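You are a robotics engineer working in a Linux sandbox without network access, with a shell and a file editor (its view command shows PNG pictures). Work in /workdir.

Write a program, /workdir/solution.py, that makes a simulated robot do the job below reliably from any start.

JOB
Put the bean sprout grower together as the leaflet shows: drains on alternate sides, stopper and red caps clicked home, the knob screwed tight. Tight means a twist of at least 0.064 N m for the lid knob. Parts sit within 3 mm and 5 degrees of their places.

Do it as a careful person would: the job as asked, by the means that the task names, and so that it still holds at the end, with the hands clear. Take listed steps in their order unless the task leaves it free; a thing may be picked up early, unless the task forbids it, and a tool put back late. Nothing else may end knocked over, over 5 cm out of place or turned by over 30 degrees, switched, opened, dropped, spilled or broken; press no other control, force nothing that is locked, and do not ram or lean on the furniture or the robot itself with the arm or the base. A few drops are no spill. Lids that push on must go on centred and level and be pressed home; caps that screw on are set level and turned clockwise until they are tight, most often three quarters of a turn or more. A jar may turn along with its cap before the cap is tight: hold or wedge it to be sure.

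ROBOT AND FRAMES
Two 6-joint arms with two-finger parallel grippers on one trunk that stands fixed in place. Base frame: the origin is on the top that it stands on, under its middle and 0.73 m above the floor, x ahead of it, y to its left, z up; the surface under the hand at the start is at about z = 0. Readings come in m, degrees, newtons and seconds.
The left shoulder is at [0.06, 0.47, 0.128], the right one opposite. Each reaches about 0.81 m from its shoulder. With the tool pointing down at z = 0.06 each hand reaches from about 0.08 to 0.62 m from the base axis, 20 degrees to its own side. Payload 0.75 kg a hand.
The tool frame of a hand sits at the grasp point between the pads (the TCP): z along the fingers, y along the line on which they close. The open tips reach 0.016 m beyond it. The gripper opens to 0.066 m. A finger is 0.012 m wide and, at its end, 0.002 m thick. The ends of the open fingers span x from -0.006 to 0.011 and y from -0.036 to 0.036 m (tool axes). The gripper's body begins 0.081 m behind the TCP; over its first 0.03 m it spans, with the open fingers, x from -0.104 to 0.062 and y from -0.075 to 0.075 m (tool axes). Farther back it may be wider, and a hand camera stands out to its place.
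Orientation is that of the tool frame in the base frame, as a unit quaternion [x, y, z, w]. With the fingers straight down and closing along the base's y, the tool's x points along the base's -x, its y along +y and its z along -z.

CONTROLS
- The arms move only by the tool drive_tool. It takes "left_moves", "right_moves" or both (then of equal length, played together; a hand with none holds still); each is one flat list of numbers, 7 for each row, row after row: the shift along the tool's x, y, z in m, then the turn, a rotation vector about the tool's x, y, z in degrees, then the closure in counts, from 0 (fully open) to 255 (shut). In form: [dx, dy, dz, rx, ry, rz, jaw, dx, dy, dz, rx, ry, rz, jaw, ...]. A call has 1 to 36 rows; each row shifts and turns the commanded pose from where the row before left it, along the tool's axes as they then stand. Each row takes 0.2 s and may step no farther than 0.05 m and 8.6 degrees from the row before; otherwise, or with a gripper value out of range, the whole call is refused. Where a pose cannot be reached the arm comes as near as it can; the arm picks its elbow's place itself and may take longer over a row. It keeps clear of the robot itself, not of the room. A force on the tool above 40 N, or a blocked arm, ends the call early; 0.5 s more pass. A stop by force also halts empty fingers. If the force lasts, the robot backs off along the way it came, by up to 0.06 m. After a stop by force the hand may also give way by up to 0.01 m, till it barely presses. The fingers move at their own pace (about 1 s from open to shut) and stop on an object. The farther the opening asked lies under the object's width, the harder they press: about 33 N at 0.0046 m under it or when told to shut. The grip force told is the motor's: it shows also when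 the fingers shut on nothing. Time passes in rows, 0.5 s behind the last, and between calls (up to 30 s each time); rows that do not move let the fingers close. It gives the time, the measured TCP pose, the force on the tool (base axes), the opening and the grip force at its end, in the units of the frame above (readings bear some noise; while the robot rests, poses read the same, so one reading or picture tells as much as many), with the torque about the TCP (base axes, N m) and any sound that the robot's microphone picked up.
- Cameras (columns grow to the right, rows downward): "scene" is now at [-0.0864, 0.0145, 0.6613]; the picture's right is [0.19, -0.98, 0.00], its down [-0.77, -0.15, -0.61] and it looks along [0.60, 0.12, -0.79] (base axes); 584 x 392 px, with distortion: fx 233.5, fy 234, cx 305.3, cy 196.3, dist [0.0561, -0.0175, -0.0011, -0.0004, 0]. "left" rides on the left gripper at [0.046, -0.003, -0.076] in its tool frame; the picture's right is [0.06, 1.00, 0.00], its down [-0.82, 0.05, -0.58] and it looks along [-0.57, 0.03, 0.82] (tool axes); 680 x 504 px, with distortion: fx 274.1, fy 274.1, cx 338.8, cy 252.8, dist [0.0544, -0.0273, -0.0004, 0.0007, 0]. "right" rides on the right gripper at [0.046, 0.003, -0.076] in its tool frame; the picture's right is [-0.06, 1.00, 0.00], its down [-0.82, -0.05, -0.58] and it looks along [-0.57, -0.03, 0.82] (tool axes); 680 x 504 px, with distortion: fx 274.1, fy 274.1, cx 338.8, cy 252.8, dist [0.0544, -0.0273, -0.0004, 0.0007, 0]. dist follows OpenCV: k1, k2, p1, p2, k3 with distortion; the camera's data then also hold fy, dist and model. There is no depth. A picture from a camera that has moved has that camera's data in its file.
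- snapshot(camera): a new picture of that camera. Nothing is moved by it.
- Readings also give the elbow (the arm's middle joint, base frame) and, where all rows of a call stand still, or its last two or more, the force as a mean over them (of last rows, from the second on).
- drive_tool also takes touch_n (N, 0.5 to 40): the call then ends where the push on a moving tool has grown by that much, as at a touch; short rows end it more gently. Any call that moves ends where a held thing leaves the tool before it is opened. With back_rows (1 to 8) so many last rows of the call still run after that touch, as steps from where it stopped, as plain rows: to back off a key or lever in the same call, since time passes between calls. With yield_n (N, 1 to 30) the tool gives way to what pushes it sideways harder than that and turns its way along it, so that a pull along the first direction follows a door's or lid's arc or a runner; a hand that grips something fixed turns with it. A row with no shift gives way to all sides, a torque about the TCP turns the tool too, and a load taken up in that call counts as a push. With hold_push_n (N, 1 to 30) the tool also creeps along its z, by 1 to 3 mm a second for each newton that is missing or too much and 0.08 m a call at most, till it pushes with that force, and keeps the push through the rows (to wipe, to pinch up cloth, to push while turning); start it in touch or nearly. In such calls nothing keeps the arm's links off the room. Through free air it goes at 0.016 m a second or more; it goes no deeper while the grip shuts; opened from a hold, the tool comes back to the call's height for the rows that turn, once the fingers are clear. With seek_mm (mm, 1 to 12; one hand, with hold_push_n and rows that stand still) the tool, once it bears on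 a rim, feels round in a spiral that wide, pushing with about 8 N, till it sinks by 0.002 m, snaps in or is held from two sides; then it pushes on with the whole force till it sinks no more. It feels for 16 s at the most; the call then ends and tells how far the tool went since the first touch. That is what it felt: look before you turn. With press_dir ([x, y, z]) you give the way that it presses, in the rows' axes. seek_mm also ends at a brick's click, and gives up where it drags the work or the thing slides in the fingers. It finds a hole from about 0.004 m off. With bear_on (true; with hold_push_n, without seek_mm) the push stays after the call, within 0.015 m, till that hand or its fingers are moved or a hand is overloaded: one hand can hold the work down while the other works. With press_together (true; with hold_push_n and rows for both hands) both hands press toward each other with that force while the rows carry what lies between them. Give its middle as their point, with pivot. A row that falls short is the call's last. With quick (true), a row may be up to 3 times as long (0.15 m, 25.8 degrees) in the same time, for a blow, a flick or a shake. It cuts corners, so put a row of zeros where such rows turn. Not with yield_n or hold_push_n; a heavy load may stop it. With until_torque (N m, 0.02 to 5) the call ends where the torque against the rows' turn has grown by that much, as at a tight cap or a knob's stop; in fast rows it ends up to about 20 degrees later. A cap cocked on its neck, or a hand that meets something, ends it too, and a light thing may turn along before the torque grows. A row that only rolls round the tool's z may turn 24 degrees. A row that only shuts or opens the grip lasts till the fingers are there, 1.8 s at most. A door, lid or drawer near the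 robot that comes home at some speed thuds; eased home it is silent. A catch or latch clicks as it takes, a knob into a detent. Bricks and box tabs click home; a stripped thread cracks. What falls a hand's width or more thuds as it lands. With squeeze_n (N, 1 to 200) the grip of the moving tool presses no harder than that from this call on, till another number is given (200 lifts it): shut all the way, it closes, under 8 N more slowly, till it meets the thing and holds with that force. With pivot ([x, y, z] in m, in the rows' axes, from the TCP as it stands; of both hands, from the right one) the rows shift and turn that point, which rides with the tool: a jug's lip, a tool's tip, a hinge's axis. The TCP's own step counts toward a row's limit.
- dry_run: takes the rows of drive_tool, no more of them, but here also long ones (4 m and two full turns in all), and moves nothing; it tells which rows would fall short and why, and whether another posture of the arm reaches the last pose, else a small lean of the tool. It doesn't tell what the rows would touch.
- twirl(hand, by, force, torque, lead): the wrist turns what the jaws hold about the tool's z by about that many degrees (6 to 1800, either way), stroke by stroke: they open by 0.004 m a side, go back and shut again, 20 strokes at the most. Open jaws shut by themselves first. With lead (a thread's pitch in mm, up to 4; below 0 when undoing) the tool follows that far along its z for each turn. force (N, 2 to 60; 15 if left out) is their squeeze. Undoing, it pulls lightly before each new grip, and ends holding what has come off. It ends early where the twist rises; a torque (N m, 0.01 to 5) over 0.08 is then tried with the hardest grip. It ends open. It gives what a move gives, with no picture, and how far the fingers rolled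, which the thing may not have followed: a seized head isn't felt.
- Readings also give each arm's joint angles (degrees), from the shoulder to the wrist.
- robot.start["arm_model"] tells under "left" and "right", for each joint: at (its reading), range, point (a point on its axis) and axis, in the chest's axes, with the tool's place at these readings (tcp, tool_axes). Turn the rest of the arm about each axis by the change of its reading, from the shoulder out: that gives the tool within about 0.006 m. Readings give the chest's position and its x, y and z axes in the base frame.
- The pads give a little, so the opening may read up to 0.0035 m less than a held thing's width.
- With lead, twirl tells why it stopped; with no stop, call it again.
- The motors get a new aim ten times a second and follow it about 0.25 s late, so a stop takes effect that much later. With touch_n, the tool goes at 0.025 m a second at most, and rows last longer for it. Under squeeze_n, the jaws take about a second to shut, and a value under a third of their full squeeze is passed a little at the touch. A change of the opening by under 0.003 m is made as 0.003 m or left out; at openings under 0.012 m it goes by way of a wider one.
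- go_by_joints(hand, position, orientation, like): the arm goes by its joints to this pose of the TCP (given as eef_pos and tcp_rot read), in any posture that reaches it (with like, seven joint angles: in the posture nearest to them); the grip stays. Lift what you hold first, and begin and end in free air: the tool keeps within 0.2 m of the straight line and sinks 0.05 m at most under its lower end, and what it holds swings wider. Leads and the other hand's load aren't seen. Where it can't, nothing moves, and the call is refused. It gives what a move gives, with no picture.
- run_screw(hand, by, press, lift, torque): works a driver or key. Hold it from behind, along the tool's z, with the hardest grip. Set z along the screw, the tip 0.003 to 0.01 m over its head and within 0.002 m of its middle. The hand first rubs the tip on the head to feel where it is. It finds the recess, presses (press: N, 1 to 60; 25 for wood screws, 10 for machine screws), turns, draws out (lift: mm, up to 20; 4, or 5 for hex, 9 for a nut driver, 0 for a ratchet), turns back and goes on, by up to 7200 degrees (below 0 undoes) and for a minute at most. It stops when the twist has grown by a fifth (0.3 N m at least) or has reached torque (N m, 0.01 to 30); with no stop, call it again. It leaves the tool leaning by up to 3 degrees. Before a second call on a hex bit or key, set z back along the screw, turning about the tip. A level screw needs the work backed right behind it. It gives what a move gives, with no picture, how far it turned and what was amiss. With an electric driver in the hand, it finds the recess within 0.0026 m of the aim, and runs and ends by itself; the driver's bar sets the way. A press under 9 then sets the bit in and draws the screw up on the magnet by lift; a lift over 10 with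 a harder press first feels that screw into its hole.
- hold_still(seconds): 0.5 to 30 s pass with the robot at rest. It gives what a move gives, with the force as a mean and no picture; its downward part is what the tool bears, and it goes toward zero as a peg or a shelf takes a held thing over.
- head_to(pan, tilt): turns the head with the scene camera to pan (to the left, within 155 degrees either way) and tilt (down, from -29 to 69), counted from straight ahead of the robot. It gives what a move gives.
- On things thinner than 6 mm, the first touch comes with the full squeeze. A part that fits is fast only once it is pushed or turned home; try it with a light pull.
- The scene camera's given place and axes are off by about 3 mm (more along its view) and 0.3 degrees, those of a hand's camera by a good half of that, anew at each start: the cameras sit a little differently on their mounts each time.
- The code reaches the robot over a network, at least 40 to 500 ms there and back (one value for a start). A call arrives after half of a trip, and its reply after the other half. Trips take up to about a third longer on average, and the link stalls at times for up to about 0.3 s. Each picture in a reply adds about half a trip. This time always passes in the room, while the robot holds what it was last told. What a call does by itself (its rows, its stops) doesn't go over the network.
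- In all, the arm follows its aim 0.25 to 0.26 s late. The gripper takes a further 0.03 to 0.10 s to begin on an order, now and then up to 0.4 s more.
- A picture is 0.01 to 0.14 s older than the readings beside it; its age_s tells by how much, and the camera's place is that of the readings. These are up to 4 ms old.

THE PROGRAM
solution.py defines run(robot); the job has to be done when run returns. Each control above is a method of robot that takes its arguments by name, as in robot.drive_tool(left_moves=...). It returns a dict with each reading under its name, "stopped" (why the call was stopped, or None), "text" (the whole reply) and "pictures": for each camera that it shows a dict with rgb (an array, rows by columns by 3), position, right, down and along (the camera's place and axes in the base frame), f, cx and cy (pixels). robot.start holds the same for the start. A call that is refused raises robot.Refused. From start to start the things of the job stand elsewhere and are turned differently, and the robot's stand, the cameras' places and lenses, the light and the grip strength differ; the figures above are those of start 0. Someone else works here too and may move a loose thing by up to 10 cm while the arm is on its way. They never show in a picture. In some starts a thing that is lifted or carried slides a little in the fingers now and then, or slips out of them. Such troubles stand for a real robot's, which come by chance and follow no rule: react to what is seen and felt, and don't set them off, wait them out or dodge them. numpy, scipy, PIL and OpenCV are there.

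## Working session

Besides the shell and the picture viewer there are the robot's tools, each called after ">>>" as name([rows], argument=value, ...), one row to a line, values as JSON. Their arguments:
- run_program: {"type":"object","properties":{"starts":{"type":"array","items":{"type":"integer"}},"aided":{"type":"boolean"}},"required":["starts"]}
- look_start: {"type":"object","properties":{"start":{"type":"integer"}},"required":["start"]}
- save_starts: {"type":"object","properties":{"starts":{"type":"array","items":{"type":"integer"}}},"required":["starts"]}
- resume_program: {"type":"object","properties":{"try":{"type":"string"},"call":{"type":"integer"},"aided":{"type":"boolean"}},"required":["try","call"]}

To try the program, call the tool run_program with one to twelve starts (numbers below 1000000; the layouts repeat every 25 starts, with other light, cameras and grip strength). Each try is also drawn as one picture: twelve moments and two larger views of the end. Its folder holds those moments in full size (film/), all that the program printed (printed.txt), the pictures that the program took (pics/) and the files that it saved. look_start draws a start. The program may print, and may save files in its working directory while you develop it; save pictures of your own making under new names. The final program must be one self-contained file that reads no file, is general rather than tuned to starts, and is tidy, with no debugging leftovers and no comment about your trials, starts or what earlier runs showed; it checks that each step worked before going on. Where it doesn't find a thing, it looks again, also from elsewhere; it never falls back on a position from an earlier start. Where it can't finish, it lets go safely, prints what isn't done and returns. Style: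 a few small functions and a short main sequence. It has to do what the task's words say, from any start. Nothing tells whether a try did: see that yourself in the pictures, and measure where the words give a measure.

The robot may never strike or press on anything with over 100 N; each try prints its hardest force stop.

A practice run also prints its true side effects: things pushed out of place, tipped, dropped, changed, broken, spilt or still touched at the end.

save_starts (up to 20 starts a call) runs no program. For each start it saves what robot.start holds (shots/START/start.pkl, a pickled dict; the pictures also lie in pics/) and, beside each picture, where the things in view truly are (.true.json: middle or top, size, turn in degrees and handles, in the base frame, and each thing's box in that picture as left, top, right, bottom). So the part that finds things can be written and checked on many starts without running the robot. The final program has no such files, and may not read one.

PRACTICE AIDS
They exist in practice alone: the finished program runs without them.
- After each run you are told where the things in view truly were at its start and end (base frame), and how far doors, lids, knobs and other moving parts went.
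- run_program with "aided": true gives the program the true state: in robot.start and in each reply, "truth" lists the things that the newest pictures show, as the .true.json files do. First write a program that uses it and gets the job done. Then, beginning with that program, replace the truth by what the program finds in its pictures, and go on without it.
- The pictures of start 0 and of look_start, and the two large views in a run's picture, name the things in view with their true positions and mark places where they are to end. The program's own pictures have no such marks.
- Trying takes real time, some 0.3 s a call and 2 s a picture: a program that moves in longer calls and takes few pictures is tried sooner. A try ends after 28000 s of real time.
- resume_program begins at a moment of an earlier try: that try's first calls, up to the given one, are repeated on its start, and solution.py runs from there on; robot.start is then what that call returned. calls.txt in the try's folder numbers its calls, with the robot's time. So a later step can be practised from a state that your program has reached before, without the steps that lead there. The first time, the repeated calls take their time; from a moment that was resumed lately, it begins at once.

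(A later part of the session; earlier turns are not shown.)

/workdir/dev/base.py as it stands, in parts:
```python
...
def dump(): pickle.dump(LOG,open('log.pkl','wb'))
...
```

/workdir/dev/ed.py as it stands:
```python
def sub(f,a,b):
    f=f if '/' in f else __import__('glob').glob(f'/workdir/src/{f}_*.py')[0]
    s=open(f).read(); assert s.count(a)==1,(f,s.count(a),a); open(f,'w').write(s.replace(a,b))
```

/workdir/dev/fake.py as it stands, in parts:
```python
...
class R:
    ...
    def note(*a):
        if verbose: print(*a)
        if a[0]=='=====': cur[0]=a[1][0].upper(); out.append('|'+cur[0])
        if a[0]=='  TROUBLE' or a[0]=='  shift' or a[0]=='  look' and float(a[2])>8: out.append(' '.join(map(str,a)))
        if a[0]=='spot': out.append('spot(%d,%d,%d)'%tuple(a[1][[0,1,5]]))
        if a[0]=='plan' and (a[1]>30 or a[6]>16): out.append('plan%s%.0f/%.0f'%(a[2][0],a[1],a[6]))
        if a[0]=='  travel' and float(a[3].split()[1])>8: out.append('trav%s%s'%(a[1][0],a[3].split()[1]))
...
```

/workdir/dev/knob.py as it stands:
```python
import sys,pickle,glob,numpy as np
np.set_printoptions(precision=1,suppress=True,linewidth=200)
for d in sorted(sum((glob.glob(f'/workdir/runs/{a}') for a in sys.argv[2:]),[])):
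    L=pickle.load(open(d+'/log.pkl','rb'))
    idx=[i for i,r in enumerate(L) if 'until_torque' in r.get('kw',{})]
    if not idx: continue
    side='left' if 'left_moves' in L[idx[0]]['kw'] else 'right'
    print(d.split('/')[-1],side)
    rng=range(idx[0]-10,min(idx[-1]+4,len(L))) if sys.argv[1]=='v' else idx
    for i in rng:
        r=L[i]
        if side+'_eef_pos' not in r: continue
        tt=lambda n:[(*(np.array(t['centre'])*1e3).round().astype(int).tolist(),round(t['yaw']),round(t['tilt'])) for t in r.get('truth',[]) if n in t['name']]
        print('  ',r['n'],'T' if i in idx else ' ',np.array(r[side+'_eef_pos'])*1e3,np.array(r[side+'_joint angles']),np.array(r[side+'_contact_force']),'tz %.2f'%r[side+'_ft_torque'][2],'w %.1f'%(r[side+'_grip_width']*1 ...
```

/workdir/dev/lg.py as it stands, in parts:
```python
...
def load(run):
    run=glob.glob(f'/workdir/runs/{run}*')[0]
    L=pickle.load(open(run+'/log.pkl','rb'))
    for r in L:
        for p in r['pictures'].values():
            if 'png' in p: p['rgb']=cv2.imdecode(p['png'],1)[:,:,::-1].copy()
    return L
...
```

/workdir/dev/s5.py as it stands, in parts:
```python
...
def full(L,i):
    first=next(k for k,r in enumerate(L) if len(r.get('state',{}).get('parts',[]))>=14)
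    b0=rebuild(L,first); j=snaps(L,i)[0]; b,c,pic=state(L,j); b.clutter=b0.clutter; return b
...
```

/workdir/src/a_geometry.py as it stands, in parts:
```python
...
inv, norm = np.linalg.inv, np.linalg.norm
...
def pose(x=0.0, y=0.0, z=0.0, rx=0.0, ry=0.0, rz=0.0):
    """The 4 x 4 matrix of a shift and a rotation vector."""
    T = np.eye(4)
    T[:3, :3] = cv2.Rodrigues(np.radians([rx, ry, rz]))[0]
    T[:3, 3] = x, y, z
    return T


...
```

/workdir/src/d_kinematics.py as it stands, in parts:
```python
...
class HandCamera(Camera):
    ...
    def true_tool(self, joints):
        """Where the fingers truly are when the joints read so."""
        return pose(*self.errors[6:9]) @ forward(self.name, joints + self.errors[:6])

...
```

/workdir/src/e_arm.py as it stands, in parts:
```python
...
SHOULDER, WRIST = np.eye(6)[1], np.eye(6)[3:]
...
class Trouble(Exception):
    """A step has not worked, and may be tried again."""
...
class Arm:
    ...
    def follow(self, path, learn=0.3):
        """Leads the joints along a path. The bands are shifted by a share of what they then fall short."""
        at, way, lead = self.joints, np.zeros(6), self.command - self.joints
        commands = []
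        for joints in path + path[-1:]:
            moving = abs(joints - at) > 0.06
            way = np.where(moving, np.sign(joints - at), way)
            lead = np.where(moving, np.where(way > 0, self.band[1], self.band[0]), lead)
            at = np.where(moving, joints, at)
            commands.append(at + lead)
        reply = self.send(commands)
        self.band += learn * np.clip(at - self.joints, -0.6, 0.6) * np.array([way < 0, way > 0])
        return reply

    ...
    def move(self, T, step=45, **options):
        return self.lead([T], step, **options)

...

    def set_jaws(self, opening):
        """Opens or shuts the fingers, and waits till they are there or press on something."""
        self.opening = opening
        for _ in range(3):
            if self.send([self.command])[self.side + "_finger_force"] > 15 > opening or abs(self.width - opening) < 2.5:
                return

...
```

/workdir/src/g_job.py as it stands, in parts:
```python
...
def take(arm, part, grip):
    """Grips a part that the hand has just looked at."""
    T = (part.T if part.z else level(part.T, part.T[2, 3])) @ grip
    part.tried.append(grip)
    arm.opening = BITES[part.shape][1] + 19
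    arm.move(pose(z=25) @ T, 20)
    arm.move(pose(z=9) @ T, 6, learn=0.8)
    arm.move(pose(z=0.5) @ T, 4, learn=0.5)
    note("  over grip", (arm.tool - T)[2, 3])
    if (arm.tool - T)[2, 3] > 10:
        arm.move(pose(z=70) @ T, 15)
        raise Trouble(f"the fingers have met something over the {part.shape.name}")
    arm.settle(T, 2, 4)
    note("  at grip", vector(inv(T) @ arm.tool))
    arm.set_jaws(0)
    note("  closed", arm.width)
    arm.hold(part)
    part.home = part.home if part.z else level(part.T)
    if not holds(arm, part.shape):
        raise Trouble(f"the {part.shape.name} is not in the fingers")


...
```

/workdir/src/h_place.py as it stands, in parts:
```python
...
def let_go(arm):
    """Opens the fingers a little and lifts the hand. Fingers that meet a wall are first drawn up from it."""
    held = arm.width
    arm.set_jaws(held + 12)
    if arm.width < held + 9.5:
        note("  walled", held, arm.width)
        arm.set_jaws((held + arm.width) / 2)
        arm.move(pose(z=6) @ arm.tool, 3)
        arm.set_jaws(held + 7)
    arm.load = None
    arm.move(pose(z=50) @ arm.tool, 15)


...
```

```bash
cd /workdir/dev; cp -r ../src src_bak10; cat ed.py k2.py k3.py build.py; grep -n "===== knob" -A14 ../runs/039_start351/notes.txt | cut -c1-200;  python3 knob.py v 039_start351 | cut -c1-200 | head -16
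```

```text
def sub(f,a,b):
    f=f if '/' in f else __import__('glob').glob(f'/workdir/src/{f}_*.py')[0]
    s=open(f).read(); assert s.count(a)==1,(f,s.count(a),a); open(f,'w').write(s.replace(a,b))
def main(robot):
    bench=auto(robot,'034_','031_start312','032_start32')
    close_up(bench,[p for p in bench.stack if p.shape is BLUE][0])
    print('done'); free_hands(bench)
run=dev(main)
def main(robot):
    global let_go
    bench=auto(robot,'034_','031_start312','032_start32')
    plain=let_go; done=[]
    def bad(arm):
        if arm.load is None and not done and abs(arm.width-28)<3:
            done.append(1); T=arm.tool; big=robot.start['time_s']>600
            arm.move(pose(z=14)@T,4); arm.move((pose(12,-8,11)@T@pose(rz=25) if big else pose(3,2,11)@T@pose(rz=7)),4); arm.move(pose(z=-5)@arm.tool,4)
        return plain(arm)
    let_go=bad
    close_up(bench,[p for p in bench.stack if p.shape is BLUE][0])
    print('done'); free_hands(bench)
run=dev(main)
import glob,sys,re
def src(extra=()):
    return ''.join(open(f).read() for f in sorted(glob.glob('/workdir/src/?_*.py'))+list(extra))
if __name__=='__main__':
    s=src(sys.argv[1:]).rstrip()+'\n'
    if not sys.argv[1:]:
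        s=re.sub(r'(?m)^ *note\(.*\n','',s)
        s=re.sub(r'\n+(# -{20,})',r'\n\n\n\1',s); s=re.sub(r'(# -{20,}.*)\n+',r'\1\n\n',s)
    compile(s,'solution.py','exec'); open('/workdir/solution.py','w').write(s); print(len(s.split('\n')),'lines')
413:===== knob 395
414-plan 17.077677163348106 right [474.34 -52.04   0.     0.     0.   -90.  ] grip -90.00000000000001 10.000000000000012 place 45.0
415-  travel right 25 cost 0.0 0.0
416-  find knob [ 1.52 -1.44 -0.04 -0.1   0.05 -0.  ] share 1.00 count 70 score 0.59
417-  over grip 0.5938211543640648
418-  at grip [ 0.48 -0.03 -0.52  0.1  -0.02 -0.16]
419-  closed 28.8
420-  travel right 15 cost 0.0 0.0
421-  find knob [ 0.57 -0.03  0.42 -0.31  0.32  0.  ] share 0.94 count 66 score 0.23
422-  find lid [-1.33  1.6   0.13  0.18  0.35 -0.34] share 1.00 count 77 score 0.71
423-  find lid [-0.05 -0.25  0.11  0.15  0.12 -0.01] share 1.00 count 48 score 0.77
424-    aim [ 0.35  2.5  -0.01  0.28 -0.2  -0.06] gap 7.2
425-    aim [ 3.31 -2.11  0.01 -0.8  -0.43 -0.53] gap 4.0
426-    aim [ 0.17  0.61 -0.   -0.05  0.05 -0.41] gap 6.3
427-  landing [ 0.17  0.61 -0.   -0.05  0.05 -0.41]
039_start351 right
   409   [216.7 -12.  251.5] [  71.9   21.     0.    56.9   -1.9   94.1 -152.6] [-1.7 -3.9  4. ] tz -0.03 w 28.8 lid (220, -7, 220, -92, 1) knob (220, -7, 242, -49, 1) 
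   410   [216.3 -14.2 250.7] [  71.8   19.2    0.    60.1   -1.8   91.5 -152.3] [ 2.1 11.3  8.2] tz 0.02 w 28.8 lid (220, -9, 219, -92, 0) knob (220, -9, 241, -50, 0) 
   411   [216.3 -14.1 250.6] [  71.8   19.1    0.    60.2   -1.9   91.3 -152.3] [ 1.4  3.5 10.3] tz -0.02 w 28.8 lid (220, -9, 219, -92, 0) knob (220, -9, 241, -50, 0) 
   412   [216.2 -14.2 249.4] [  71.8   19.2    0.    60.2   -1.8   91.4 -152.3] [-3.2 -6.9 -4.8] tz -0.05 w 38.9 lid (220, -9, 219, -92, 0) knob (220, -9, 241, -50, 0) 
   413   [220.9 -11.3 254.2] [  69.4   29.8    0.    41.7    3.4  108.2 -144.8] [ -5.1 -11.4  -6.6] tz -0.08 w 38.9 lid (220, -9, 219, -92, 0) knob (220, -9, 241, -50, 0) 
   414   [219.9 -11.1 254.2] [  69.4   29.9    0.    41.7    3.6  108.3 -144.9] [ 5.6 14.8  6.6] tz 0.02 w 38.9 lid (220, -9, 219, -92, 0) knob (220, -9, 241, -50, 0) 
   415   [219.7 -11.5 254. ] [  69.4   29.8    0.    41.8    3.6  108.3 -144.9] [ 6.7 15.6  6.7] tz -0.01 w 38.9 lid (220, -9, 219, -92, 0) knob (220, -9, 241, -50, 0) 
   416   [218.4 -12.2 253.6] [  69.5   29.5    0.    42.4    3.6  108.2 -144.9] [ 5.5 16.2  7.2] tz 0.04 w 38.9 lid (220, -9, 219, -92, 0) knob (220, -9, 241, -50, 0) 
   417   [218.4 -12.5 253.8] [  69.5   29.5    0.    42.4    3.7  108.2 -145.1] [3.8 7.4 0.6] tz -0.05 w 28.8 lid (220, -9, 219, -92, 0) knob (220, -9, 242, -49, 0) 
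   418   [218.4 -12.6 253.1] [  69.5   29.5    0.    42.6    3.7  108.2 -145. ] [-2.8 -8.9  8.5] tz -0.06 w 28.8 lid (220, -9, 219, -92, 0) knob (220, -9, 241, -49, 0) 
   419 T [217.7 -11.4 247.5] [ 69.5  30.3   0.   42.2   3.8 108.7 142.6] [ 0.5 -0.1 10.2] tz 0.03 w 27.0 lid (220, -9, 219, -92, 0) knob (220, -9, 240, 38, 0) 
   420   [217.7 -11.5 247.5] [ 69.6  30.3   0.   42.2   3.7 108.7 142.9] [ -4.7 -12.3   0.4] tz -0.02 w 27.0 lid (220, -9, 219, -92, 0) knob (220, -9, 240, 38, 0) 
   421   [218.2 -10.9 246.4] [ 69.6  30.4   0.   42.4   3.7 108.4 142.9] [1.8 5.2 4. ] tz 0.01 w 39.1 lid (220, -9, 219, -92, 0) knob (220, -9, 240, 38, 0) 
   422   [218.7 -13.6 253.9] [  69.3   29.4    0.    42.6    3.8  108.4 -145.4] [ 1.4  4.6 -0.4] tz -0.01 w 39.1 lid (220, -9, 219, -92, 0) knob (220, -9, 240, 38, 0) 
   423   [218.8 -13.7 254.2] [  69.3   29.4    0.    42.6    3.8  108.4 -145.5] [ 1.   4.6 -0.9] tz -0.02 w 39.1 lid (220, -9, 219, -92, 0) knob (220, -9, 240, 38, 0) 
```

```bash
cd /workdir/dev; python3 knob.py v 039_start351 | cut -c1-200 | sed -n 17,60p
```

```text
   424   [219.4 -13.7 254.3] [  69.4   29.3    0.    42.5    3.5  108.4 -144.6] [3.6 6.3 1.4] tz -0.01 w 39.1 lid (220, -9, 219, -92, 0) knob (220, -9, 240, 38, 0) 
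   425   [219.1 -13.6 254.5] [  69.4   29.3    0.    42.5    3.6  108.4 -145.2] [3.1 7.4 1.3] tz 0.00 w 39.1 lid (220, -9, 219, -92, 0) knob (220, -9, 240, 38, 0) 
   426   [218.4 -13.4 254.2] [  69.4   29.3    0.    42.7    3.7  108.2 -145.1] [ 4.9 13.2  5.1] tz 0.04 w 39.1 lid (220, -9, 219, -92, 0) knob (220, -9, 240, 38, 0) 
   427   [218.2 -13.3 251.8] [  69.4   29.2    0.    43.3    3.7  107.8 -145.1] [ 5.3 14.8  6.9] tz 0.01 w 28.8 lid (220, -10, 219, -92, 0) knob (220, -10, 240, 38, 0) 
   428   [218.2 -13.4 251.6] [  69.4   29.3    0.    43.2    3.7  107.9 -145. ] [ -3.9 -10.2  10.6] tz -0.03 w 28.8 lid (220, -10, 219, -92, 0) knob (220, -10, 240, 38, 0) 
   429 T [218.6 -12.5 246. ] [ 69.3  29.8   0.   43.5   3.9 107.8 142.5] [ 2.8  5.4 16.3] tz 0.06 w 27.0 lid (220, -9, 219, -92, 0) knob (220, -9, 239, 128, 0) 
   430   [218.7 -12.5 246.3] [ 69.3  30.1   0.   42.8   3.9 108.4 142.5] [ -5.4 -12.7   0.5] tz -0.05 w 26.9 lid (220, -9, 219, -92, 0) knob (220, -9, 240, 128, 0) 
   431   [218.9 -12.  244.9] [ 69.3  30.2   0.   43.    3.9 108.1 142.5] [0.8 2.2 1.6] tz 0.05 w 38.9 lid (220, -9, 219, -92, 0) knob (220, -9, 239, 128, 0) 
   432   [218.8 -11.4 252.2] [  69.5   29.5    0.    42.6    3.6  107.9 -145.1] [ 2.   4.7 -1.9] tz -0.04 w 38.9 lid (220, -9, 219, -92, 0) knob (220, -9, 239, 128, 0) 
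   433   [218.8 -11.4 252.5] [  69.5   29.5    0.    42.6    3.6  107.9 -145.1] [ 1.7  3.6 -1.7] tz -0.02 w 38.9 lid (220, -9, 219, -92, 0) knob (220, -9, 239, 128, 0) 
   434   [217.3 -15.9 254.3] [  69.4   29.5    0.    42.3    3.7  109.4 -145.2] [3.2 9.9 3. ] tz -0.03 w 38.9 lid (220, -9, 219, -92, 0) knob (220, -9, 239, 128, 0) 
   435   [218.7 -13.9 252. ] [  69.4   29.5    0.    42.8    3.7  108.3 -145.2] [ 4.7 10.7  4.8] tz 0.08 w 38.9 lid (220, -9, 219, -92, 0) knob (220, -9, 239, 128, 0) 
   436   [219.1 -14.  252.1] [  69.4   29.4    0.    42.9    3.6  108.3 -145.1] [ 3.9 13.9  6.3] tz 0.05 w 28.8 lid (221, -10, 219, -92, 0) knob (221, -10, 240, 128, 0) 
   437   [219.1 -14.  251.8] [  69.4   29.3    0.    43.1    3.5  108.1 -145. ] [-2.8 -6.5 12. ] tz -0.05 w 28.8 lid (221, -10, 219, -92, 0) knob (221, -10, 239, 128, 0) 
   438 T [221.1 -13.4 247.3] [  69.2   30.3    0.    42.3    3.5  108.8 -109.2] [-2.5 -8.8  6.6] tz 0.03 w 27.2 lid (220, -10, 219, -92, 0) knob (220, -10, 239, 108, 0) 
   439 T [218.  -10.8 245.3] [ 69.5  30.5   0.   42.4   3.8 108.5 138.7] [ 1.7  5.6 13.7] tz 0.05 w 27.0 lid (220, -9, 219, -92, 0) knob (220, -9, 239, -138, 0) 
   440   [218.  -10.3 245.4] [ 69.6  30.7   0.   41.9   3.8 108.7 138.8] [ 0.5  2.6 10.2] tz 0.00 w 27.0 lid (220, -9, 219, -92, 0) knob (220, -9, 239, -138, 0) 
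   441   [218.3  -9.6 245.1] [ 69.6  30.7   0.   42.    3.7 108.5 138.8] [-1.2 -2.2  1.1] tz 0.02 w 39.1 lid (220, -9, 219, -92, 0) knob (220, -9, 239, -138, 0) 
   442   [218.5 -13.  250.1] [  69.4   29.2    0.    43.6    3.8  107.5 -144.7] [ 0.8  2.8 -2.1] tz -0.03 w 39.1 lid (220, -9, 219, -92, 0) knob (220, -9, 239, -138, 0) 
   443   [218.5 -13.  250.4] [  69.4   29.2    0.    43.6    3.8  107.5 -144.7] [ 1.7  2.2 -1.1] tz -0.03 w 39.1 lid (220, -9, 219, -92, 0) knob (220, -9, 239, -138, 0) 
   444   [220.8 -10.1 255.7] [  69.4   30.     0.    41.1    3.5  108.4 -145.2] [ -5.  -13.1  -7.3] tz -0.01 w 39.1 lid (220, -9, 219, -92, 0) knob (220, -9, 239, -138, 0) 
   445   [218.8 -12.6 250. ] [  69.3   29.4    0.    43.3    3.8  107.8 -145.2] [ 5.2 15.   6.7] tz -0.03 w 39.1 lid (220, -9, 219, -92, 0) knob (220, -9, 239, -138, 0) 
   446   [218.6 -11.6 264.8] [  69.4   29.3    0.    40.4    3.7  108.9 -144.5] [ 0.3  0.6 -2.6] tz 0.03 w 39.1 lid (220, -9, 219, -92, 0) knob (220, -9, 239, -138, 0) 
   447   [218.5 -12.9 270.4] [  69.6   28.8    0.    40.2    3.3  108.9 -144.5] [2.9 5.8 4.2] tz 0.01 w 0.0 lid (220, -13, 219, -92, 0) knob (220, -13, 239, -136, 0) 
   448   [218.7 -12.3 269. ] [  69.6   29.     0.    40.2    3.4  109.  -144.5] [-5.2 -9.8  7.8] tz -0.05 w 0.0 lid (220, -13, 219, -92, 0) knob (220, -13, 239, -136, 0) 
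   449 T [221.3 -13.4 268.7] [  69.3   29.2    0.    39.8    3.3  109.3 -109.2] [ 1.8  4.  19.3] tz 0.06 w 0.0 lid (220, -13, 219, -92, 0) knob (220, -13, 238, -172, 0) 
   450 T [211.6 -11.9 269.8] [ 70.3  29.3   0.   39.5   3.6 109.9 139. ] [-3.3 -5.9 15.1] tz -0.03 w 0.0 lid (221, -4, 221, -92, 2) knob (221, -4, 239, -26, 2) 
   451   [212.4 -10.6 269.7] [ 70.3  29.5   0.   39.2   3.5 109.9 139.2] [ -4.3 -12.1  -7.6] tz 0.01 w 0.0 lid (220, -14, 219, -92, 0) knob (220, -14, 238, -27, 0) 
   452   [212.7 -10.2 270. ] [ 70.3  29.6   0.   39.    3.5 109.9 138.9] [1.5 3.7 4.2] tz 0.07 w 39.1 lid (220, -14, 219, -92, 0) knob (220, -14, 238, -27, 0) 
   453   [219.1 -13.2 251.9] [  69.3   29.5    0.    42.9    3.7  108.1 -145.2] [ 5.6 16.3  6.3] tz 0.00 w 39.1 lid (221, -10, 219, -92, 0) knob (221, -10, 238, -25, 0) 
   454   [219.1 -13.2 252.1] [  69.3   29.4    0.    42.9    3.7  108.  -145.2] [ 5.6 15.3  6.6] tz -0.01 w 39.1 lid (221, -10, 219, -92, 0) knob (221, -10, 238, -25, 0) 
   455   [218.8 -13.8 253.3] [  69.3   29.4    0.    42.7    3.9  108.3 -145.2] [1.9 5.2 0.1] tz -0.03 w 28.6 lid (221, -10, 220, -92, 0) knob (221, -10, 238, -25, 0) 
   456   [219.2 -13.6 252.1] [  69.3   29.6    0.    42.5    3.8  108.5 -145.2] [-2.9 -7.6 10.5] tz -0.07 w 28.6 lid (221, -10, 219, -92, 0) knob (221, -10, 238, -25, 0) 
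   457 T [219.4 -13.3 251. ] [  69.2   29.9    0.    42.2    3.9  108.7 -117.8] [-1.7 -3.7  0.1] tz -0.04 w 28.6 lid (221, -10, 219, -92, 0) knob (221, -10, 238, -49, 0) stopped in r
   458   [219.3 -13.4 250.8] [  69.2   28.7    0.    44.4    3.9  106.8 -118.3] [ 3.5 11.2 11.9] tz -0.05 w 28.6 lid (221, -10, 219, -92, 0) knob (221, -10, 238, -49, 0) 
   459   [219.6 -13.4 248.8] [  69.2   28.6    0.    44.9    3.8  106.5 -118.4] [2.1 6.7 4. ] tz -0.01 w 40.5 lid (221, -10, 219, -92, 0) knob (221, -10, 238, -49, 0) 
   460   [220.7 -11.2 302.2] [  69.2   30.     0.    31.6    4.1  112.4 -118.7] [ -5.1 -12.   -8.2] tz -0.01 w 40.5 lid (221, -10, 219, -92, 0) knob (221, -10, 238, -49, 0) 
```

```bash
cd /workdir/dev; cat > cmd.py <<'E'
import sys,pickle,glob,numpy as np
np.set_printoptions(precision=2,suppress=True,linewidth=220)
L=pickle.load(open(glob.glob(f'/workdir/runs/{sys.argv[1]}_start{sys.argv[2]}')[0]+'/log.pkl','rb')); s=sys.argv[3]
for n in range(int(sys.argv[4]),int(sys.argv[5])):
    if s+'_moves' not in L[n]['kw']: continue
    j=L[n+1]['state']['arms'][s][0]; _,c,b,w=L[n]['state']['arms'][s]
    print(n,len(L[n]['kw'][s+'_moves'])//7,'joints',j[:5],'cmd-j',(c-j)[:5],'band sh',b[:,1],'el',b[:,2],'z %.1f'%(L[n][s+'_eef_pos'][2]*1e3))
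E
python3 cmd.py 039 351 right 412 459
```

```text
412 1 joints [71.81 19.16 60.26 -1.74 91.44] cmd-j [-0.18 -0.51  1.08 -0.1  -1.08] band sh [-1.94 -0.22] el [0.26 1.29] z 249.4
413 4 joints [ 69.3   29.75  41.75   3.5  108.32] cmd-j [-0.22 -0.64  1.39  0.23 -1.1 ] band sh [-1.94 -0.22] el [0.26 1.29] z 254.2
414 2 joints [ 69.38  29.78  41.71   3.6  108.4 ] cmd-j [ 0.04 -2.4   2.47  0.13 -1.68] band sh [-1.94 -0.22] el [0.26 1.29] z 254.2
415 2 joints [ 69.35  29.68  41.91   3.7  108.36] cmd-j [ 0.07 -2.62  2.68  0.11 -1.83] band sh [-2.26 -0.22] el [0.26 1.71] z 254.0
416 2 joints [ 69.46  29.45  42.39   3.72 108.27] cmd-j [-0.   -2.64  2.62  0.09 -1.9 ] band sh [-2.51 -0.22] el [0.26 2.13] z 253.6
417 1 joints [ 69.45  29.38  42.47   3.71 108.28] cmd-j [ 0.01 -2.57  2.55  0.09 -1.9 ] band sh [-2.6  -0.22] el [0.26 2.47] z 253.8
418 1 joints [ 69.41  29.35  42.66   3.81 108.18] cmd-j [-0.12  0.57  2.31 -0.17 -1.29] band sh [-2.6  -0.22] el [0.26 2.47] z 253.1
419 36 joints [ 69.55  30.29  42.19   3.76 108.75] cmd-j [-0.27 -0.37  2.78 -0.13 -1.86] band sh [-2.6  -0.22] el [0.26 2.47] z 247.5
420 1 joints [ 69.59  30.29  42.19   3.65 108.78] cmd-j [-0.21 -0.76  1.74  0.04 -1.42] band sh [-2.6  -0.22] el [0.26 2.47] z 247.5
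421 1 joints [ 69.56  30.43  42.18   3.65 108.65] cmd-j [-0.17 -0.89  1.75  0.04 -1.29] band sh [-2.6  -0.22] el [0.26 2.47] z 246.4
422 36 joints [ 69.32  29.36  42.49   3.83 108.52] cmd-j [-0.19 -2.64  2.88 -0.14 -2.24] band sh [-2.6  -0.22] el [0.26 2.47] z 253.9
423 1 joints [ 69.31  29.38  42.4    3.83 108.59] cmd-j [-0.18 -2.66  2.96 -0.14 -2.31] band sh [-2.6  -0.22] el [0.26 2.47] z 254.2
424 2 joints [ 69.38  29.29  42.51   3.47 108.42] cmd-j [ 0.05 -2.57  2.85 -0.01 -2.14] band sh [-2.6  -0.22] el [0.26 2.47] z 254.3
425 2 joints [ 69.35  29.31  42.45   3.64 108.47] cmd-j [ 0.08 -2.59  3.17  0.17 -2.39] band sh [-2.6  -0.22] el [0.26 2.74] z 254.5
426 2 joints [ 69.41  29.14  42.8    3.71 108.19] cmd-j [ 0.05 -2.42  3.13  0.15 -2.35] band sh [-2.6  -0.22] el [0.26 3.04] z 254.2
427 1 joints [ 69.43  29.07  43.4    3.72 107.82] cmd-j [ 0.03 -2.35  2.54  0.14 -1.97] band sh [-2.6  -0.22] el [0.26 3.11] z 251.8
428 1 joints [ 69.42  29.21  43.21   3.75 108.03] cmd-j [-0.13  0.4   3.01  0.01 -1.84] band sh [-2.6  -0.22] el [0.26 3.11] z 251.6
429 36 joints [ 69.38  29.72  43.47   3.83 107.91] cmd-j [-0.09 -0.11  2.74 -0.07 -1.72] band sh [-2.6  -0.22] el [0.26 3.11] z 246.0
430 1 joints [ 69.33  30.15  42.68   3.94 108.6 ] cmd-j [-0.1  -1.2   2.86 -0.07 -2.32] band sh [-2.6  -0.22] el [0.26 3.11] z 246.3
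431 1 joints [ 69.33  30.19  42.89   3.93 108.35] cmd-j [-0.1  -1.24  2.64 -0.07 -2.07] band sh [-2.6  -0.22] el [0.26 3.11] z 244.9
432 36 joints [ 69.49  29.52  42.54   3.61 107.99] cmd-j [-0.05 -2.8   2.99  0.02 -2.18] band sh [-2.6  -0.22] el [0.26 3.11] z 252.2
433 1 joints [ 69.49  29.56  42.43   3.61 108.07] cmd-j [-0.05 -2.84  3.11  0.02 -2.26] band sh [-2.6  -0.22] el [0.26 3.11] z 252.5
434 2 joints [ 69.41  29.48  42.21   3.78 109.5 ] cmd-j [-0.33 -2.76  3.79  0.08 -2.28] band sh [-2.6  -0.22] el [0.26 3.11] z 254.3
435 2 joints [ 69.3   29.43  42.76   3.87 108.5 ] cmd-j [-0.21 -2.82  3.65 -0.24 -2.69] band sh [-2.71 -0.22] el [0.26 3.53] z 252.0
436 1 joints [ 69.35  29.39  42.79   3.61 108.45] cmd-j [-0.26 -2.78  3.62  0.02 -2.64] band sh [-2.79 -0.22] el [0.26 3.62] z 252.1
437 1 joints [ 69.39  29.27  43.05   3.51 108.23] cmd-j [-0.18  0.56  2.81  0.05 -1.76] band sh [-2.79 -0.22] el [0.26 3.62] z 251.8
438 18 joints [ 69.22  30.25  42.3    3.43 108.88] cmd-j [-0.02 -0.42  3.57  0.12 -2.41] band sh [-2.79 -0.22] el [0.26 3.62] z 247.3
439 31 joints [ 69.52  30.4   42.45   3.83 108.48] cmd-j [-0.31 -0.57  3.41 -0.27 -2.  ] band sh [-2.79 -0.22] el [0.26 3.62] z 245.3
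440 1 joints [ 69.57  30.74  41.85   3.75 108.88] cmd-j [-0.2  -1.19  2.92  0.03 -2.37] band sh [-2.79 -0.22] el [0.26 3.62] z 245.4
441 1 joints [ 69.59  30.71  41.96   3.69 108.58] cmd-j [-0.21 -1.16  2.81  0.09 -2.07] band sh [-2.79 -0.22] el [0.26 3.62] z 245.1
442 36 joints [ 69.37  29.09  43.71   3.81 107.55] cmd-j [-0.22 -2.56  2.8  -0.03 -2.  ] band sh [-2.79 -0.22] el [0.26 3.62] z 250.1
443 1 joints [ 69.37  29.12  43.6    3.82 107.63] cmd-j [-0.22 -2.59  2.91 -0.04 -2.08] band sh [-2.79 -0.22] el [0.26 3.62] z 250.4
444 2 joints [ 69.38  29.93  41.15   3.47 108.43] cmd-j [-0.23 -0.82  2.    0.05 -1.63] band sh [-2.79 -0.22] el [0.26 3.62] z 255.7
445 2 joints [ 69.35  29.45  43.13   3.84 107.95] cmd-j [-0.2  -2.91  3.38 -0.03 -2.4 ] band sh [-2.79 -0.64] el [0.68 3.62] z 250.0
446 2 joints [ 69.43  29.32  40.37   3.81 109.03] cmd-j [ 0.04 -2.87  3.2  -0.13 -2.43] band sh [-2.87 -0.64] el [0.68 3.45] z 264.8
447 1 joints [ 69.56  28.66  40.34   3.36 108.95] cmd-j [-0.09 -2.22  3.23  0.32 -2.35] band sh [-2.87 -0.64] el [1.1  3.45] z 270.4
448 1 joints [ 69.52  28.99  40.06   3.48 109.12] cmd-j [-0.1  -0.13  3.7  -0.17 -2.36] band sh [-2.87 -0.64] el [1.1  3.45] z 269.0
449 18 joints [ 69.23  29.1   39.93   3.37 109.31] cmd-j [ 0.19 -0.24  3.83 -0.05 -2.55] band sh [-2.87 -0.64] el [1.1  3.45] z 268.7
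450 31 joints [ 70.35  29.06  39.76   3.43 109.86] cmd-j [-0.93 -0.21  4.   -0.11 -3.09] band sh [-2.87 -0.64] el [1.1  3.45] z 269.8
451 1 joints [ 70.33  29.45  39.12   3.4  109.99] cmd-j [-0.12 -1.49  3.29 -0.01 -2.34] band sh [-2.87 -0.64] el [1.1  3.45] z 269.7
452 1 joints [ 70.27  29.5   38.98   3.49 109.96] cmd-j [-0.06 -1.54  3.44 -0.11 -2.31] band sh [-2.87 -0.64] el [1.1  3.45] z 270.0
453 36 joints [ 69.32  29.41  42.8    3.75 108.24] cmd-j [-0.23 -2.9   3.54 -0.04 -2.56] band sh [-2.87 -0.64] el [1.1  3.45] z 251.9
454 1 joints [ 69.3   29.33  42.91   3.82 108.13] cmd-j [-0.2  -2.81  3.43 -0.11 -2.45] band sh [-2.87 -0.64] el [1.1  3.45] z 252.1
455 1 joints [ 69.27  29.32  42.69   3.92 108.43] cmd-j [-0.17 -2.8   3.65 -0.21 -2.75] band sh [-2.87 -0.64] el [1.1  3.45] z 253.3
456 1 joints [ 69.25  29.6   42.45   3.88 108.64] cmd-j [-0.13 -0.09  3.65 -0.   -2.43] band sh [-2.87 -0.64] el [1.1  3.45] z 252.1
457 18 joints [ 69.22  29.88  42.2    3.93 108.85] cmd-j [-0.1  -0.37  3.9  -0.06 -2.63] band sh [-2.87 -0.64] el [1.1  3.45] z 251.0
458 1 joints [ 69.24  28.63  44.35   3.86 106.94] cmd-j [-0.16  0.14  0.5   0.03 -0.3 ] band sh [-2.87 -0.64] el [1.1  3.45] z 250.8
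```

```bash
cd /workdir/dev; cat > widths.py <<'E'
import sys,pickle,glob,numpy as np
np.set_printoptions(precision=2,suppress=True,linewidth=220)
W=[[] for _ in range(6)]; B=[[] for _ in range(6)]; ALL=[]
for d in sorted(glob.glob('/workdir/runs/039_*')):
    L=pickle.load(open(d+'/log.pkl','rb'))
    for s in('left','right'):
        rec=[]
        for n in range(2,len(L)-1):
            if s+'_moves' not in L[n]['kw'] or 'state' not in L[n+1] or 'state' not in L[n]: continue
            j0,c,b,w=L[n]['state']['arms'][s]; j=L[n+1]['state']['arms'][s][0]
            rec.append((n,j0,j,c,b,L[n]['stopped']))
        ALL.append((d[-3:],s,rec))
        for a,b in zip(rec,rec[1:]):
            for k in range(6):
                da,db=(a[2]-a[1])[k],(b[2]-b[1])[k]
                if da*db<0 and min(abs(da),abs(db))>0.3 and abs(b[2]-b[1])[:3].max()<5 and abs(a[2]-a[1])[:3].max()<5 and not a[5] and not b[5]:
                    W[k].append((((a[3]-a[2])[k]-(b[3]-b[2])[k])*np.sign(da),b[2][2],np.diff(b[4][:,k])[0]))
pickle.dump(ALL,open('/tmp/all039.pkl','wb'))
for k in range(6):
    w=np.array(W[k]); print(k,len(w),'true',np.percentile(w[:,0],[5,25,50,75,95]),'believed',np.percentile(w[:,2],[5,25,50,75,95]),'by elbow',[round(float(np.median(w[(w[:,1]>a)&(w[:,1]<=a+25),0])),2) for a in(25,50,75,100) if ((w[:,1]>a)&(w[:,1]<=a+25)).any()])
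for name,s,rec in ALL:
    print(name,s,*[np.round(rec[int(f*(len(rec)-1))][4][:,2],1) for f in(0.1,0.3,0.5,0.7,0.85,1)])
E
python3 widths.py
```

```text
0 14 true [-0.78  0.01  0.22  0.34  0.39] believed [0.17 0.47 0.67 0.8  1.05] by elbow [0.34, 0.13]
1 123 true [0.87 1.32 1.66 2.17 2.59] believed [1.26 1.5  1.72 1.97 2.56] by elbow [1.58, 1.68, 1.73, 1.29]
2 101 true [-0.81 -0.32  0.24  0.5   1.18] believed [0.45 0.65 1.12 1.74 2.77] by elbow [0.13, 0.37, 0.45, 0.47]
3 95 true [-0.28 -0.04  0.14  0.31  0.47] believed [0.14 0.27 0.38 0.53 0.77] by elbow [0.21, 0.16, 0.11, -0.23]
4 212 true [-0.58 -0.19  0.11  0.3   0.63] believed [0.12 0.32 0.47 0.67 1.24] by elbow [-0.34, 0.2, 0.13, 0.12]
5 90 true [-0.47 -0.22  0.01  0.25  0.41] believed [0.05 0.21 0.41 0.55 0.83] by elbow [0.14, 0.21, 0.02, -0.23]
344 left [-0.3  0. ] [-1.  -0.1] [-0.6  0.2] [0.2 0.6] [-0.1  0.6] [0.6 1.3]
344 right [-0.5  0.4] [-0.2  0.9] [-0.2  0.8] [0.3 1.4] [-0.1  1. ] [-0.4  0.4]
345 left [0.  0.9] [-0.   0.9] [0.  0.6] [0.3 0.2] [0.  0.9] [0.4 1.2]
345 right [-0.3  0.4] [-0.3  0.2] [-0.5  0. ] [-0.5  0.4] [-0.6  1.5] [0.2 0.4]
346 left [0.1 0.8] [0.1 0.7] [0.3 1.2] [0.4 1.2] [0.9 1.4] [1.3 1.7]
346 right [-0.1  0.5] [0.2 0.9] [0.7 1.1] [0.5 1.2] [0.5 2.3] [0.1 2.3]
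347 left [-0.1  0.6] [-0.5  0.4] [-0.6  0.5] [-0.7  0.6] [-0.7  0.3] [-0.4  0.4]
347 right [-0.   0.5] [0.2 0.5] [0.  0.6] [0.3 0.8] [0.5 2.3] [-0.3  1.6]
348 left [-0.4  0.5] [-0.6  0.3] [-0.6  0.3] [-0.6  0.2] [-0.8 -0.1] [-0.7  0.1]
348 right [-0.4  0.2] [-0.4  0.2] [-0.5 -0.5] [-0.6 -0.1] [-0.8  0.4] [-0.2  0.4]
349 left [-0.2  0.4] [-0.   0.9] [0.3 0.9] [0.3 0.7] [0.3 1.1] [0.3 1.2]
349 right [0.  0.3] [0.1 0.7] [0.2 0.7] [0.  0.8] [-0.1  1.4] [-1.   0.9]
350 left [-0.4  0.3] [-0.5  0.1] [0.2 0.7] [-0.3  0.2] [-0.5  0.1] [-0.4  0.2]
350 right [0.1 0.6] [0.3 0.8] [0.7 1.5] [0.5 1.6] [0.6 2.3] [-0.4  3. ]
351 left [-0.   0.8] [-0.4  0.6] [0.1 1. ] [0.5 1.4] [0.8 1.1] [0.9 1.6]
351 right [0.4 0.8] [0.2 0.7] [0.6 1. ] [0.  0.5] [0.3 2.7] [0.9 3.4]
352 left [-0.1  0.5] [-0.1  0.5] [-0.8 -0.1] [-1.4 -0.4] [-1.1 -0.3] [-1.5 -0.5]
352 right [-0.4  0.4] [0.1 0.9] [0.5 0.7] [0.6 1.5] [0.7 2.5] [-0.3  2.6]
353 left [0.  0.4] [-0.5  0.7] [-0.1  0.4] [-0.4  0.2] [0.3 0.4] [-0.5  0.9]
353 right [0.  0.3] [-0.   0.7] [0.2 0.7] [0.2 0.3] [0.  0.5] [0.  0.4]
354 left [-0.   0.7] [-0.2  0.8] [0.1 0.5] [0.1 0.6] [-0.1  0.9] [0.2 0.9]
354 right [-0.1  0.3] [-0.6  0. ] [-0.6 -0.1] [-1.  -0.2] [-0.9  1. ] [-0.5  0.6]
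355 left [0.1 0.8] [-0.6  0.5] [-0.2  0.7] [0.1 0.6] [-0.1  0.2] [-0.   0.5]
355 right [-0.1  0.2] [-0.   0.4] [0.1 0.6] [0.1 0.5] [-0.2  2.6] [-0.5  2.3]
```

```bash
cd /workdir/dev; cat > bands.py <<'E'
import pickle,numpy as np,itertools
np.set_printoptions(precision=2,suppress=True,linewidth=220)
ALL=pickle.load(open('/tmp/all039.pkl','rb'))
B0=np.array([[-0.15, -1.2, -0.5, -0.05, -0.9, -0.3], [0.2, 0.4, 0.5, 0.2, -0.5, 0.1]])
seqs=[]
for name,s,rec in ALL:
    q=[]
    for a,b in zip(rec,rec[1:]):
        d=b[4]-a[4]
        if a[5]: q.append(None); continue
        if not d.any(): continue
        way=np.where(d[1]!=0,1,np.where(d[0]!=0,-1,0)); v=a[3]-a[2]
        edge=np.where(way>0,a[4][1],a[4][0]); e=np.clip(v-edge,-.6,.6); k=abs(e*(way!=0)).argmax()
        q.append((way,v,a[2]-a[1],abs(d.sum(0)[k]/e[k]),a[2]))
    seqs.append(q)
def score(cross,widest,B0=B0,scale=1):
    E=[[] for _ in range(6)]; F=[[] for _ in range(6)]
    for q in seqs:
        band=B0.copy()
        for r in q:
            if r is None: continue
            way,v,moved,learn,j=r
            e=v-np.where(way>0,band[1],band[0])
            for k in range(6):
                if way[k] and (moved[k]*way[k]>0.25 or abs(moved[:3]).max()>5): E[k].append(e[k]); (j[2]<55) and F[k].append(e[k])
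            step=scale*learn*np.clip(e,-.6,.6)*(way!=0)
            band+=step*np.array([np.where(way<0,1,cross),np.where(way>0,1,cross)])
            over=np.maximum(band[1]-band[0]-widest,0)
            band+=over*np.array([way>0,-1*(way<0)])
    return np.array([np.sqrt(np.mean(np.square(x))) for x in E]),np.array([np.sqrt(np.mean(np.square(x))) for x in F])
big=np.full(6,9.)
for c in(0,0.3,0.5,0.7,0.85,1): print('cross',c,*score(c,big))
for w in([.5,2.2,1,.4,.5,.5],[.4,2,.8,.3,.4,.4],[.3,1.8,.6,.2,.3,.3],[.2,1.6,.4,.1,.2,.2]):
    for c in(0,0.5,0.8): print(w,c,*score(c,np.array(w)))
E
python3 bands.py
```

```text
cross 0 [0.29 0.49 0.56 0.28 0.37 0.4 ] [0.24 0.64 0.85 0.22 0.51 0.33]
cross 0.3 [0.29 0.48 0.55 0.28 0.36 0.4 ] [0.24 0.62 0.83 0.21 0.5  0.32]
cross 0.5 [0.29 0.47 0.55 0.28 0.35 0.4 ] [0.24 0.61 0.82 0.2  0.5  0.31]
cross 0.7 [0.29 0.47 0.55 0.28 0.35 0.4 ] [0.25 0.6  0.83 0.19 0.5  0.31]
cross 0.85 [0.3  0.47 0.55 0.28 0.35 0.4 ] [0.26 0.6  0.83 0.19 0.5  0.31]
cross 1 [0.33 0.48 0.58 0.28 0.35 0.42] [0.29 0.61 0.86 0.18 0.5  0.32]
[0.5, 2.2, 1, 0.4, 0.5, 0.5] 0 [0.29 0.48 0.56 0.28 0.36 0.4 ] [0.26 0.63 0.85 0.19 0.52 0.31]
[0.5, 2.2, 1, 0.4, 0.5, 0.5] 0.5 [0.29 0.47 0.55 0.28 0.35 0.4 ] [0.24 0.61 0.83 0.19 0.51 0.31]
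[0.5, 2.2, 1, 0.4, 0.5, 0.5] 0.8 [0.3  0.47 0.55 0.28 0.35 0.4 ] [0.26 0.6  0.83 0.19 0.5  0.31]
[0.4, 2, 0.8, 0.3, 0.4, 0.4] 0 [0.29 0.48 0.56 0.28 0.36 0.4 ] [0.26 0.64 0.85 0.19 0.52 0.31]
[0.4, 2, 0.8, 0.3, 0.4, 0.4] 0.5 [0.29 0.47 0.55 0.28 0.36 0.39] [0.25 0.61 0.83 0.18 0.51 0.3 ]
[0.4, 2, 0.8, 0.3, 0.4, 0.4] 0.8 [0.3  0.47 0.54 0.28 0.35 0.4 ] [0.26 0.6  0.82 0.18 0.5  0.3 ]
[0.3, 1.8, 0.6, 0.2, 0.3, 0.3] 0 [0.29 0.49 0.56 0.29 0.37 0.4 ] [0.28 0.65 0.85 0.19 0.52 0.32]
[0.3, 1.8, 0.6, 0.2, 0.3, 0.3] 0.5 [0.29 0.47 0.55 0.29 0.36 0.39] [0.26 0.61 0.83 0.18 0.51 0.31]
[0.3, 1.8, 0.6, 0.2, 0.3, 0.3] 0.8 [0.3  0.47 0.55 0.29 0.36 0.4 ] [0.26 0.6  0.83 0.18 0.5  0.31]
[0.2, 1.6, 0.4, 0.1, 0.2, 0.2] 0 [0.29 0.5  0.58 0.31 0.38 0.4 ] [0.28 0.66 0.86 0.21 0.53 0.33]
[0.2, 1.6, 0.4, 0.1, 0.2, 0.2] 0.5 [0.29 0.48 0.57 0.31 0.38 0.4 ] [0.26 0.63 0.84 0.19 0.52 0.32]
[0.2, 1.6, 0.4, 0.1, 0.2, 0.2] 0.8 [0.29 0.47 0.57 0.3  0.37 0.4 ] [0.26 0.61 0.84 0.19 0.51 0.32]
```

```bash
cd /workdir/dev; cat > /tmp/e.py <<'E'
from ed import sub
sub('e','''        self.band += learn * np.clip(at - self.joints, -0.6, 0.6) * np.array([way < 0, way > 0])
''','''        self.band += learn * np.clip(at - self.joints, -0.6, 0.6) * (3 * abs(way) + [-way, way]) / 4
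''')
sub('e','''    def set_jaws(self, opening):''','''    def rise(self, T):
        """Lifts the tool to a pose, and again if the readings show it to have stayed low."""
        for _ in range(3):
            if (T - self.tool)[2, 3] > 7:
                self.move(T, 15)

    def centre(self, T):
        """Brings the TCP over a pose by the wrist alone, whose joints have the least friction."""
        for _ in range(4):
            miss = (T - self.tool)[:2, 3]
            if norm(miss) > 1.1:
                slopes = [(self.camera.true_tool(self.joints + turn) - self.tool)[:2, 3] for turn in WRIST[:2]]
                self.follow([self.joints + np.linalg.solve(np.transpose(slopes), miss) @ WRIST[:2]])

    def set_jaws(self, opening):''')
sub('h','''    held = arm.width
''','''    held, clear = arm.width, pose(z=56) @ arm.tool
''')
sub('h','''    arm.move(pose(z=50) @ arm.tool, 15)
''','''    arm.rise(clear)
''')
sub('g','''    arm.move(pose(z=9) @ T, 6, learn=0.8)
    arm.move(pose(z=0.5) @ T, 4, learn=0.5)
    note("  over grip", (arm.tool - T)[2, 3])
    if (arm.tool - T)[2, 3] > 10:
        arm.move(pose(z=70) @ T, 15)
        raise Trouble(f"the fingers have met something over the {part.shape.name}")
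''','''    for height, step, learn in ((9, 6, 0.8), (0.5, 4, 0.5)):
        arm.move(pose(z=height) @ T, step, learn=learn)
        note("  over grip", (arm.tool - T)[2, 3] - height)
        if (arm.tool - T)[2, 3] > height + 10 and arm.lift > 18:
            arm.rise(pose(z=70) @ T)
            raise Trouble(f"the fingers have met something over the {part.shape.name}")
''')
E
grep -h "over grip" ../runs/03[1-9]_*/notes.txt | awk '{print int($3+100.5)-100}' | sort -n | uniq -c | tr '\n' ';'
python3 - <<'E'
import pickle,glob,numpy as np
# z shortfall and upward force after the 2nd approach move of each take
out=[]
for d in sorted(glob.glob('/workdir/runs/039_*')):
    L=pickle.load(open(d+'/log.pkl','rb'))
    for n in range(5,len(L)-3):
        for s in('left','right'):
            if 'state' in L[n] and 'state' in L[n-1] and L[n-1]['call']=='snapshot' and L[n-1]['state']['hands'][s][0]==66 and 0<L[n]['state']['hands'][s][0]<66 and all(s+'_moves' in L[n+k]['kw'] for k in range(3)):
                m=next((k for k in range(3,9) if n+k<len(L) and L[n+k]['state']['hands'][s][0]==0),None)
                zf=L[n+m-1][s+'_eef_pos'][2]*1e3 if m else np.nan
                out.append([L[n+k][s+'_eef_pos'][2]*1e3-zf-h for k,h in enumerate((25,9,.5))]+[L[n+k][s+'_contact_force'][2] for k in range(3)])
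out=np.array(out); np.set_printoptions(precision=1,suppress=True); print(len(out)); print(np.nanpercentile(out,[0,1,10,50,90,99,100],axis=0))
E
```

```text
      1 -8;      5 -6;      2 -5;      4 -4;     18 -3;     23 -2;     61 -1;    137 0;    142 1;     35 2;      4 3;184
[[-9.4 -9.8 -8.9 -1.7 -1.8 -2.7]
 [-7.5 -5.7 -6.6 -1.4 -1.  -1.7]
 [-3.5 -2.8 -1.   1.1  2.   1.7]
 [-0.3 -0.3 -0.5  3.1  3.2  3. ]
 [ 2.3  1.6 -0.5  3.9  4.   3.9]
 [ 3.6  3.3  1.7  4.3  4.8  5.7]
 [ 4.3  4.4  2.5  5.  32.2 11.3]]
```

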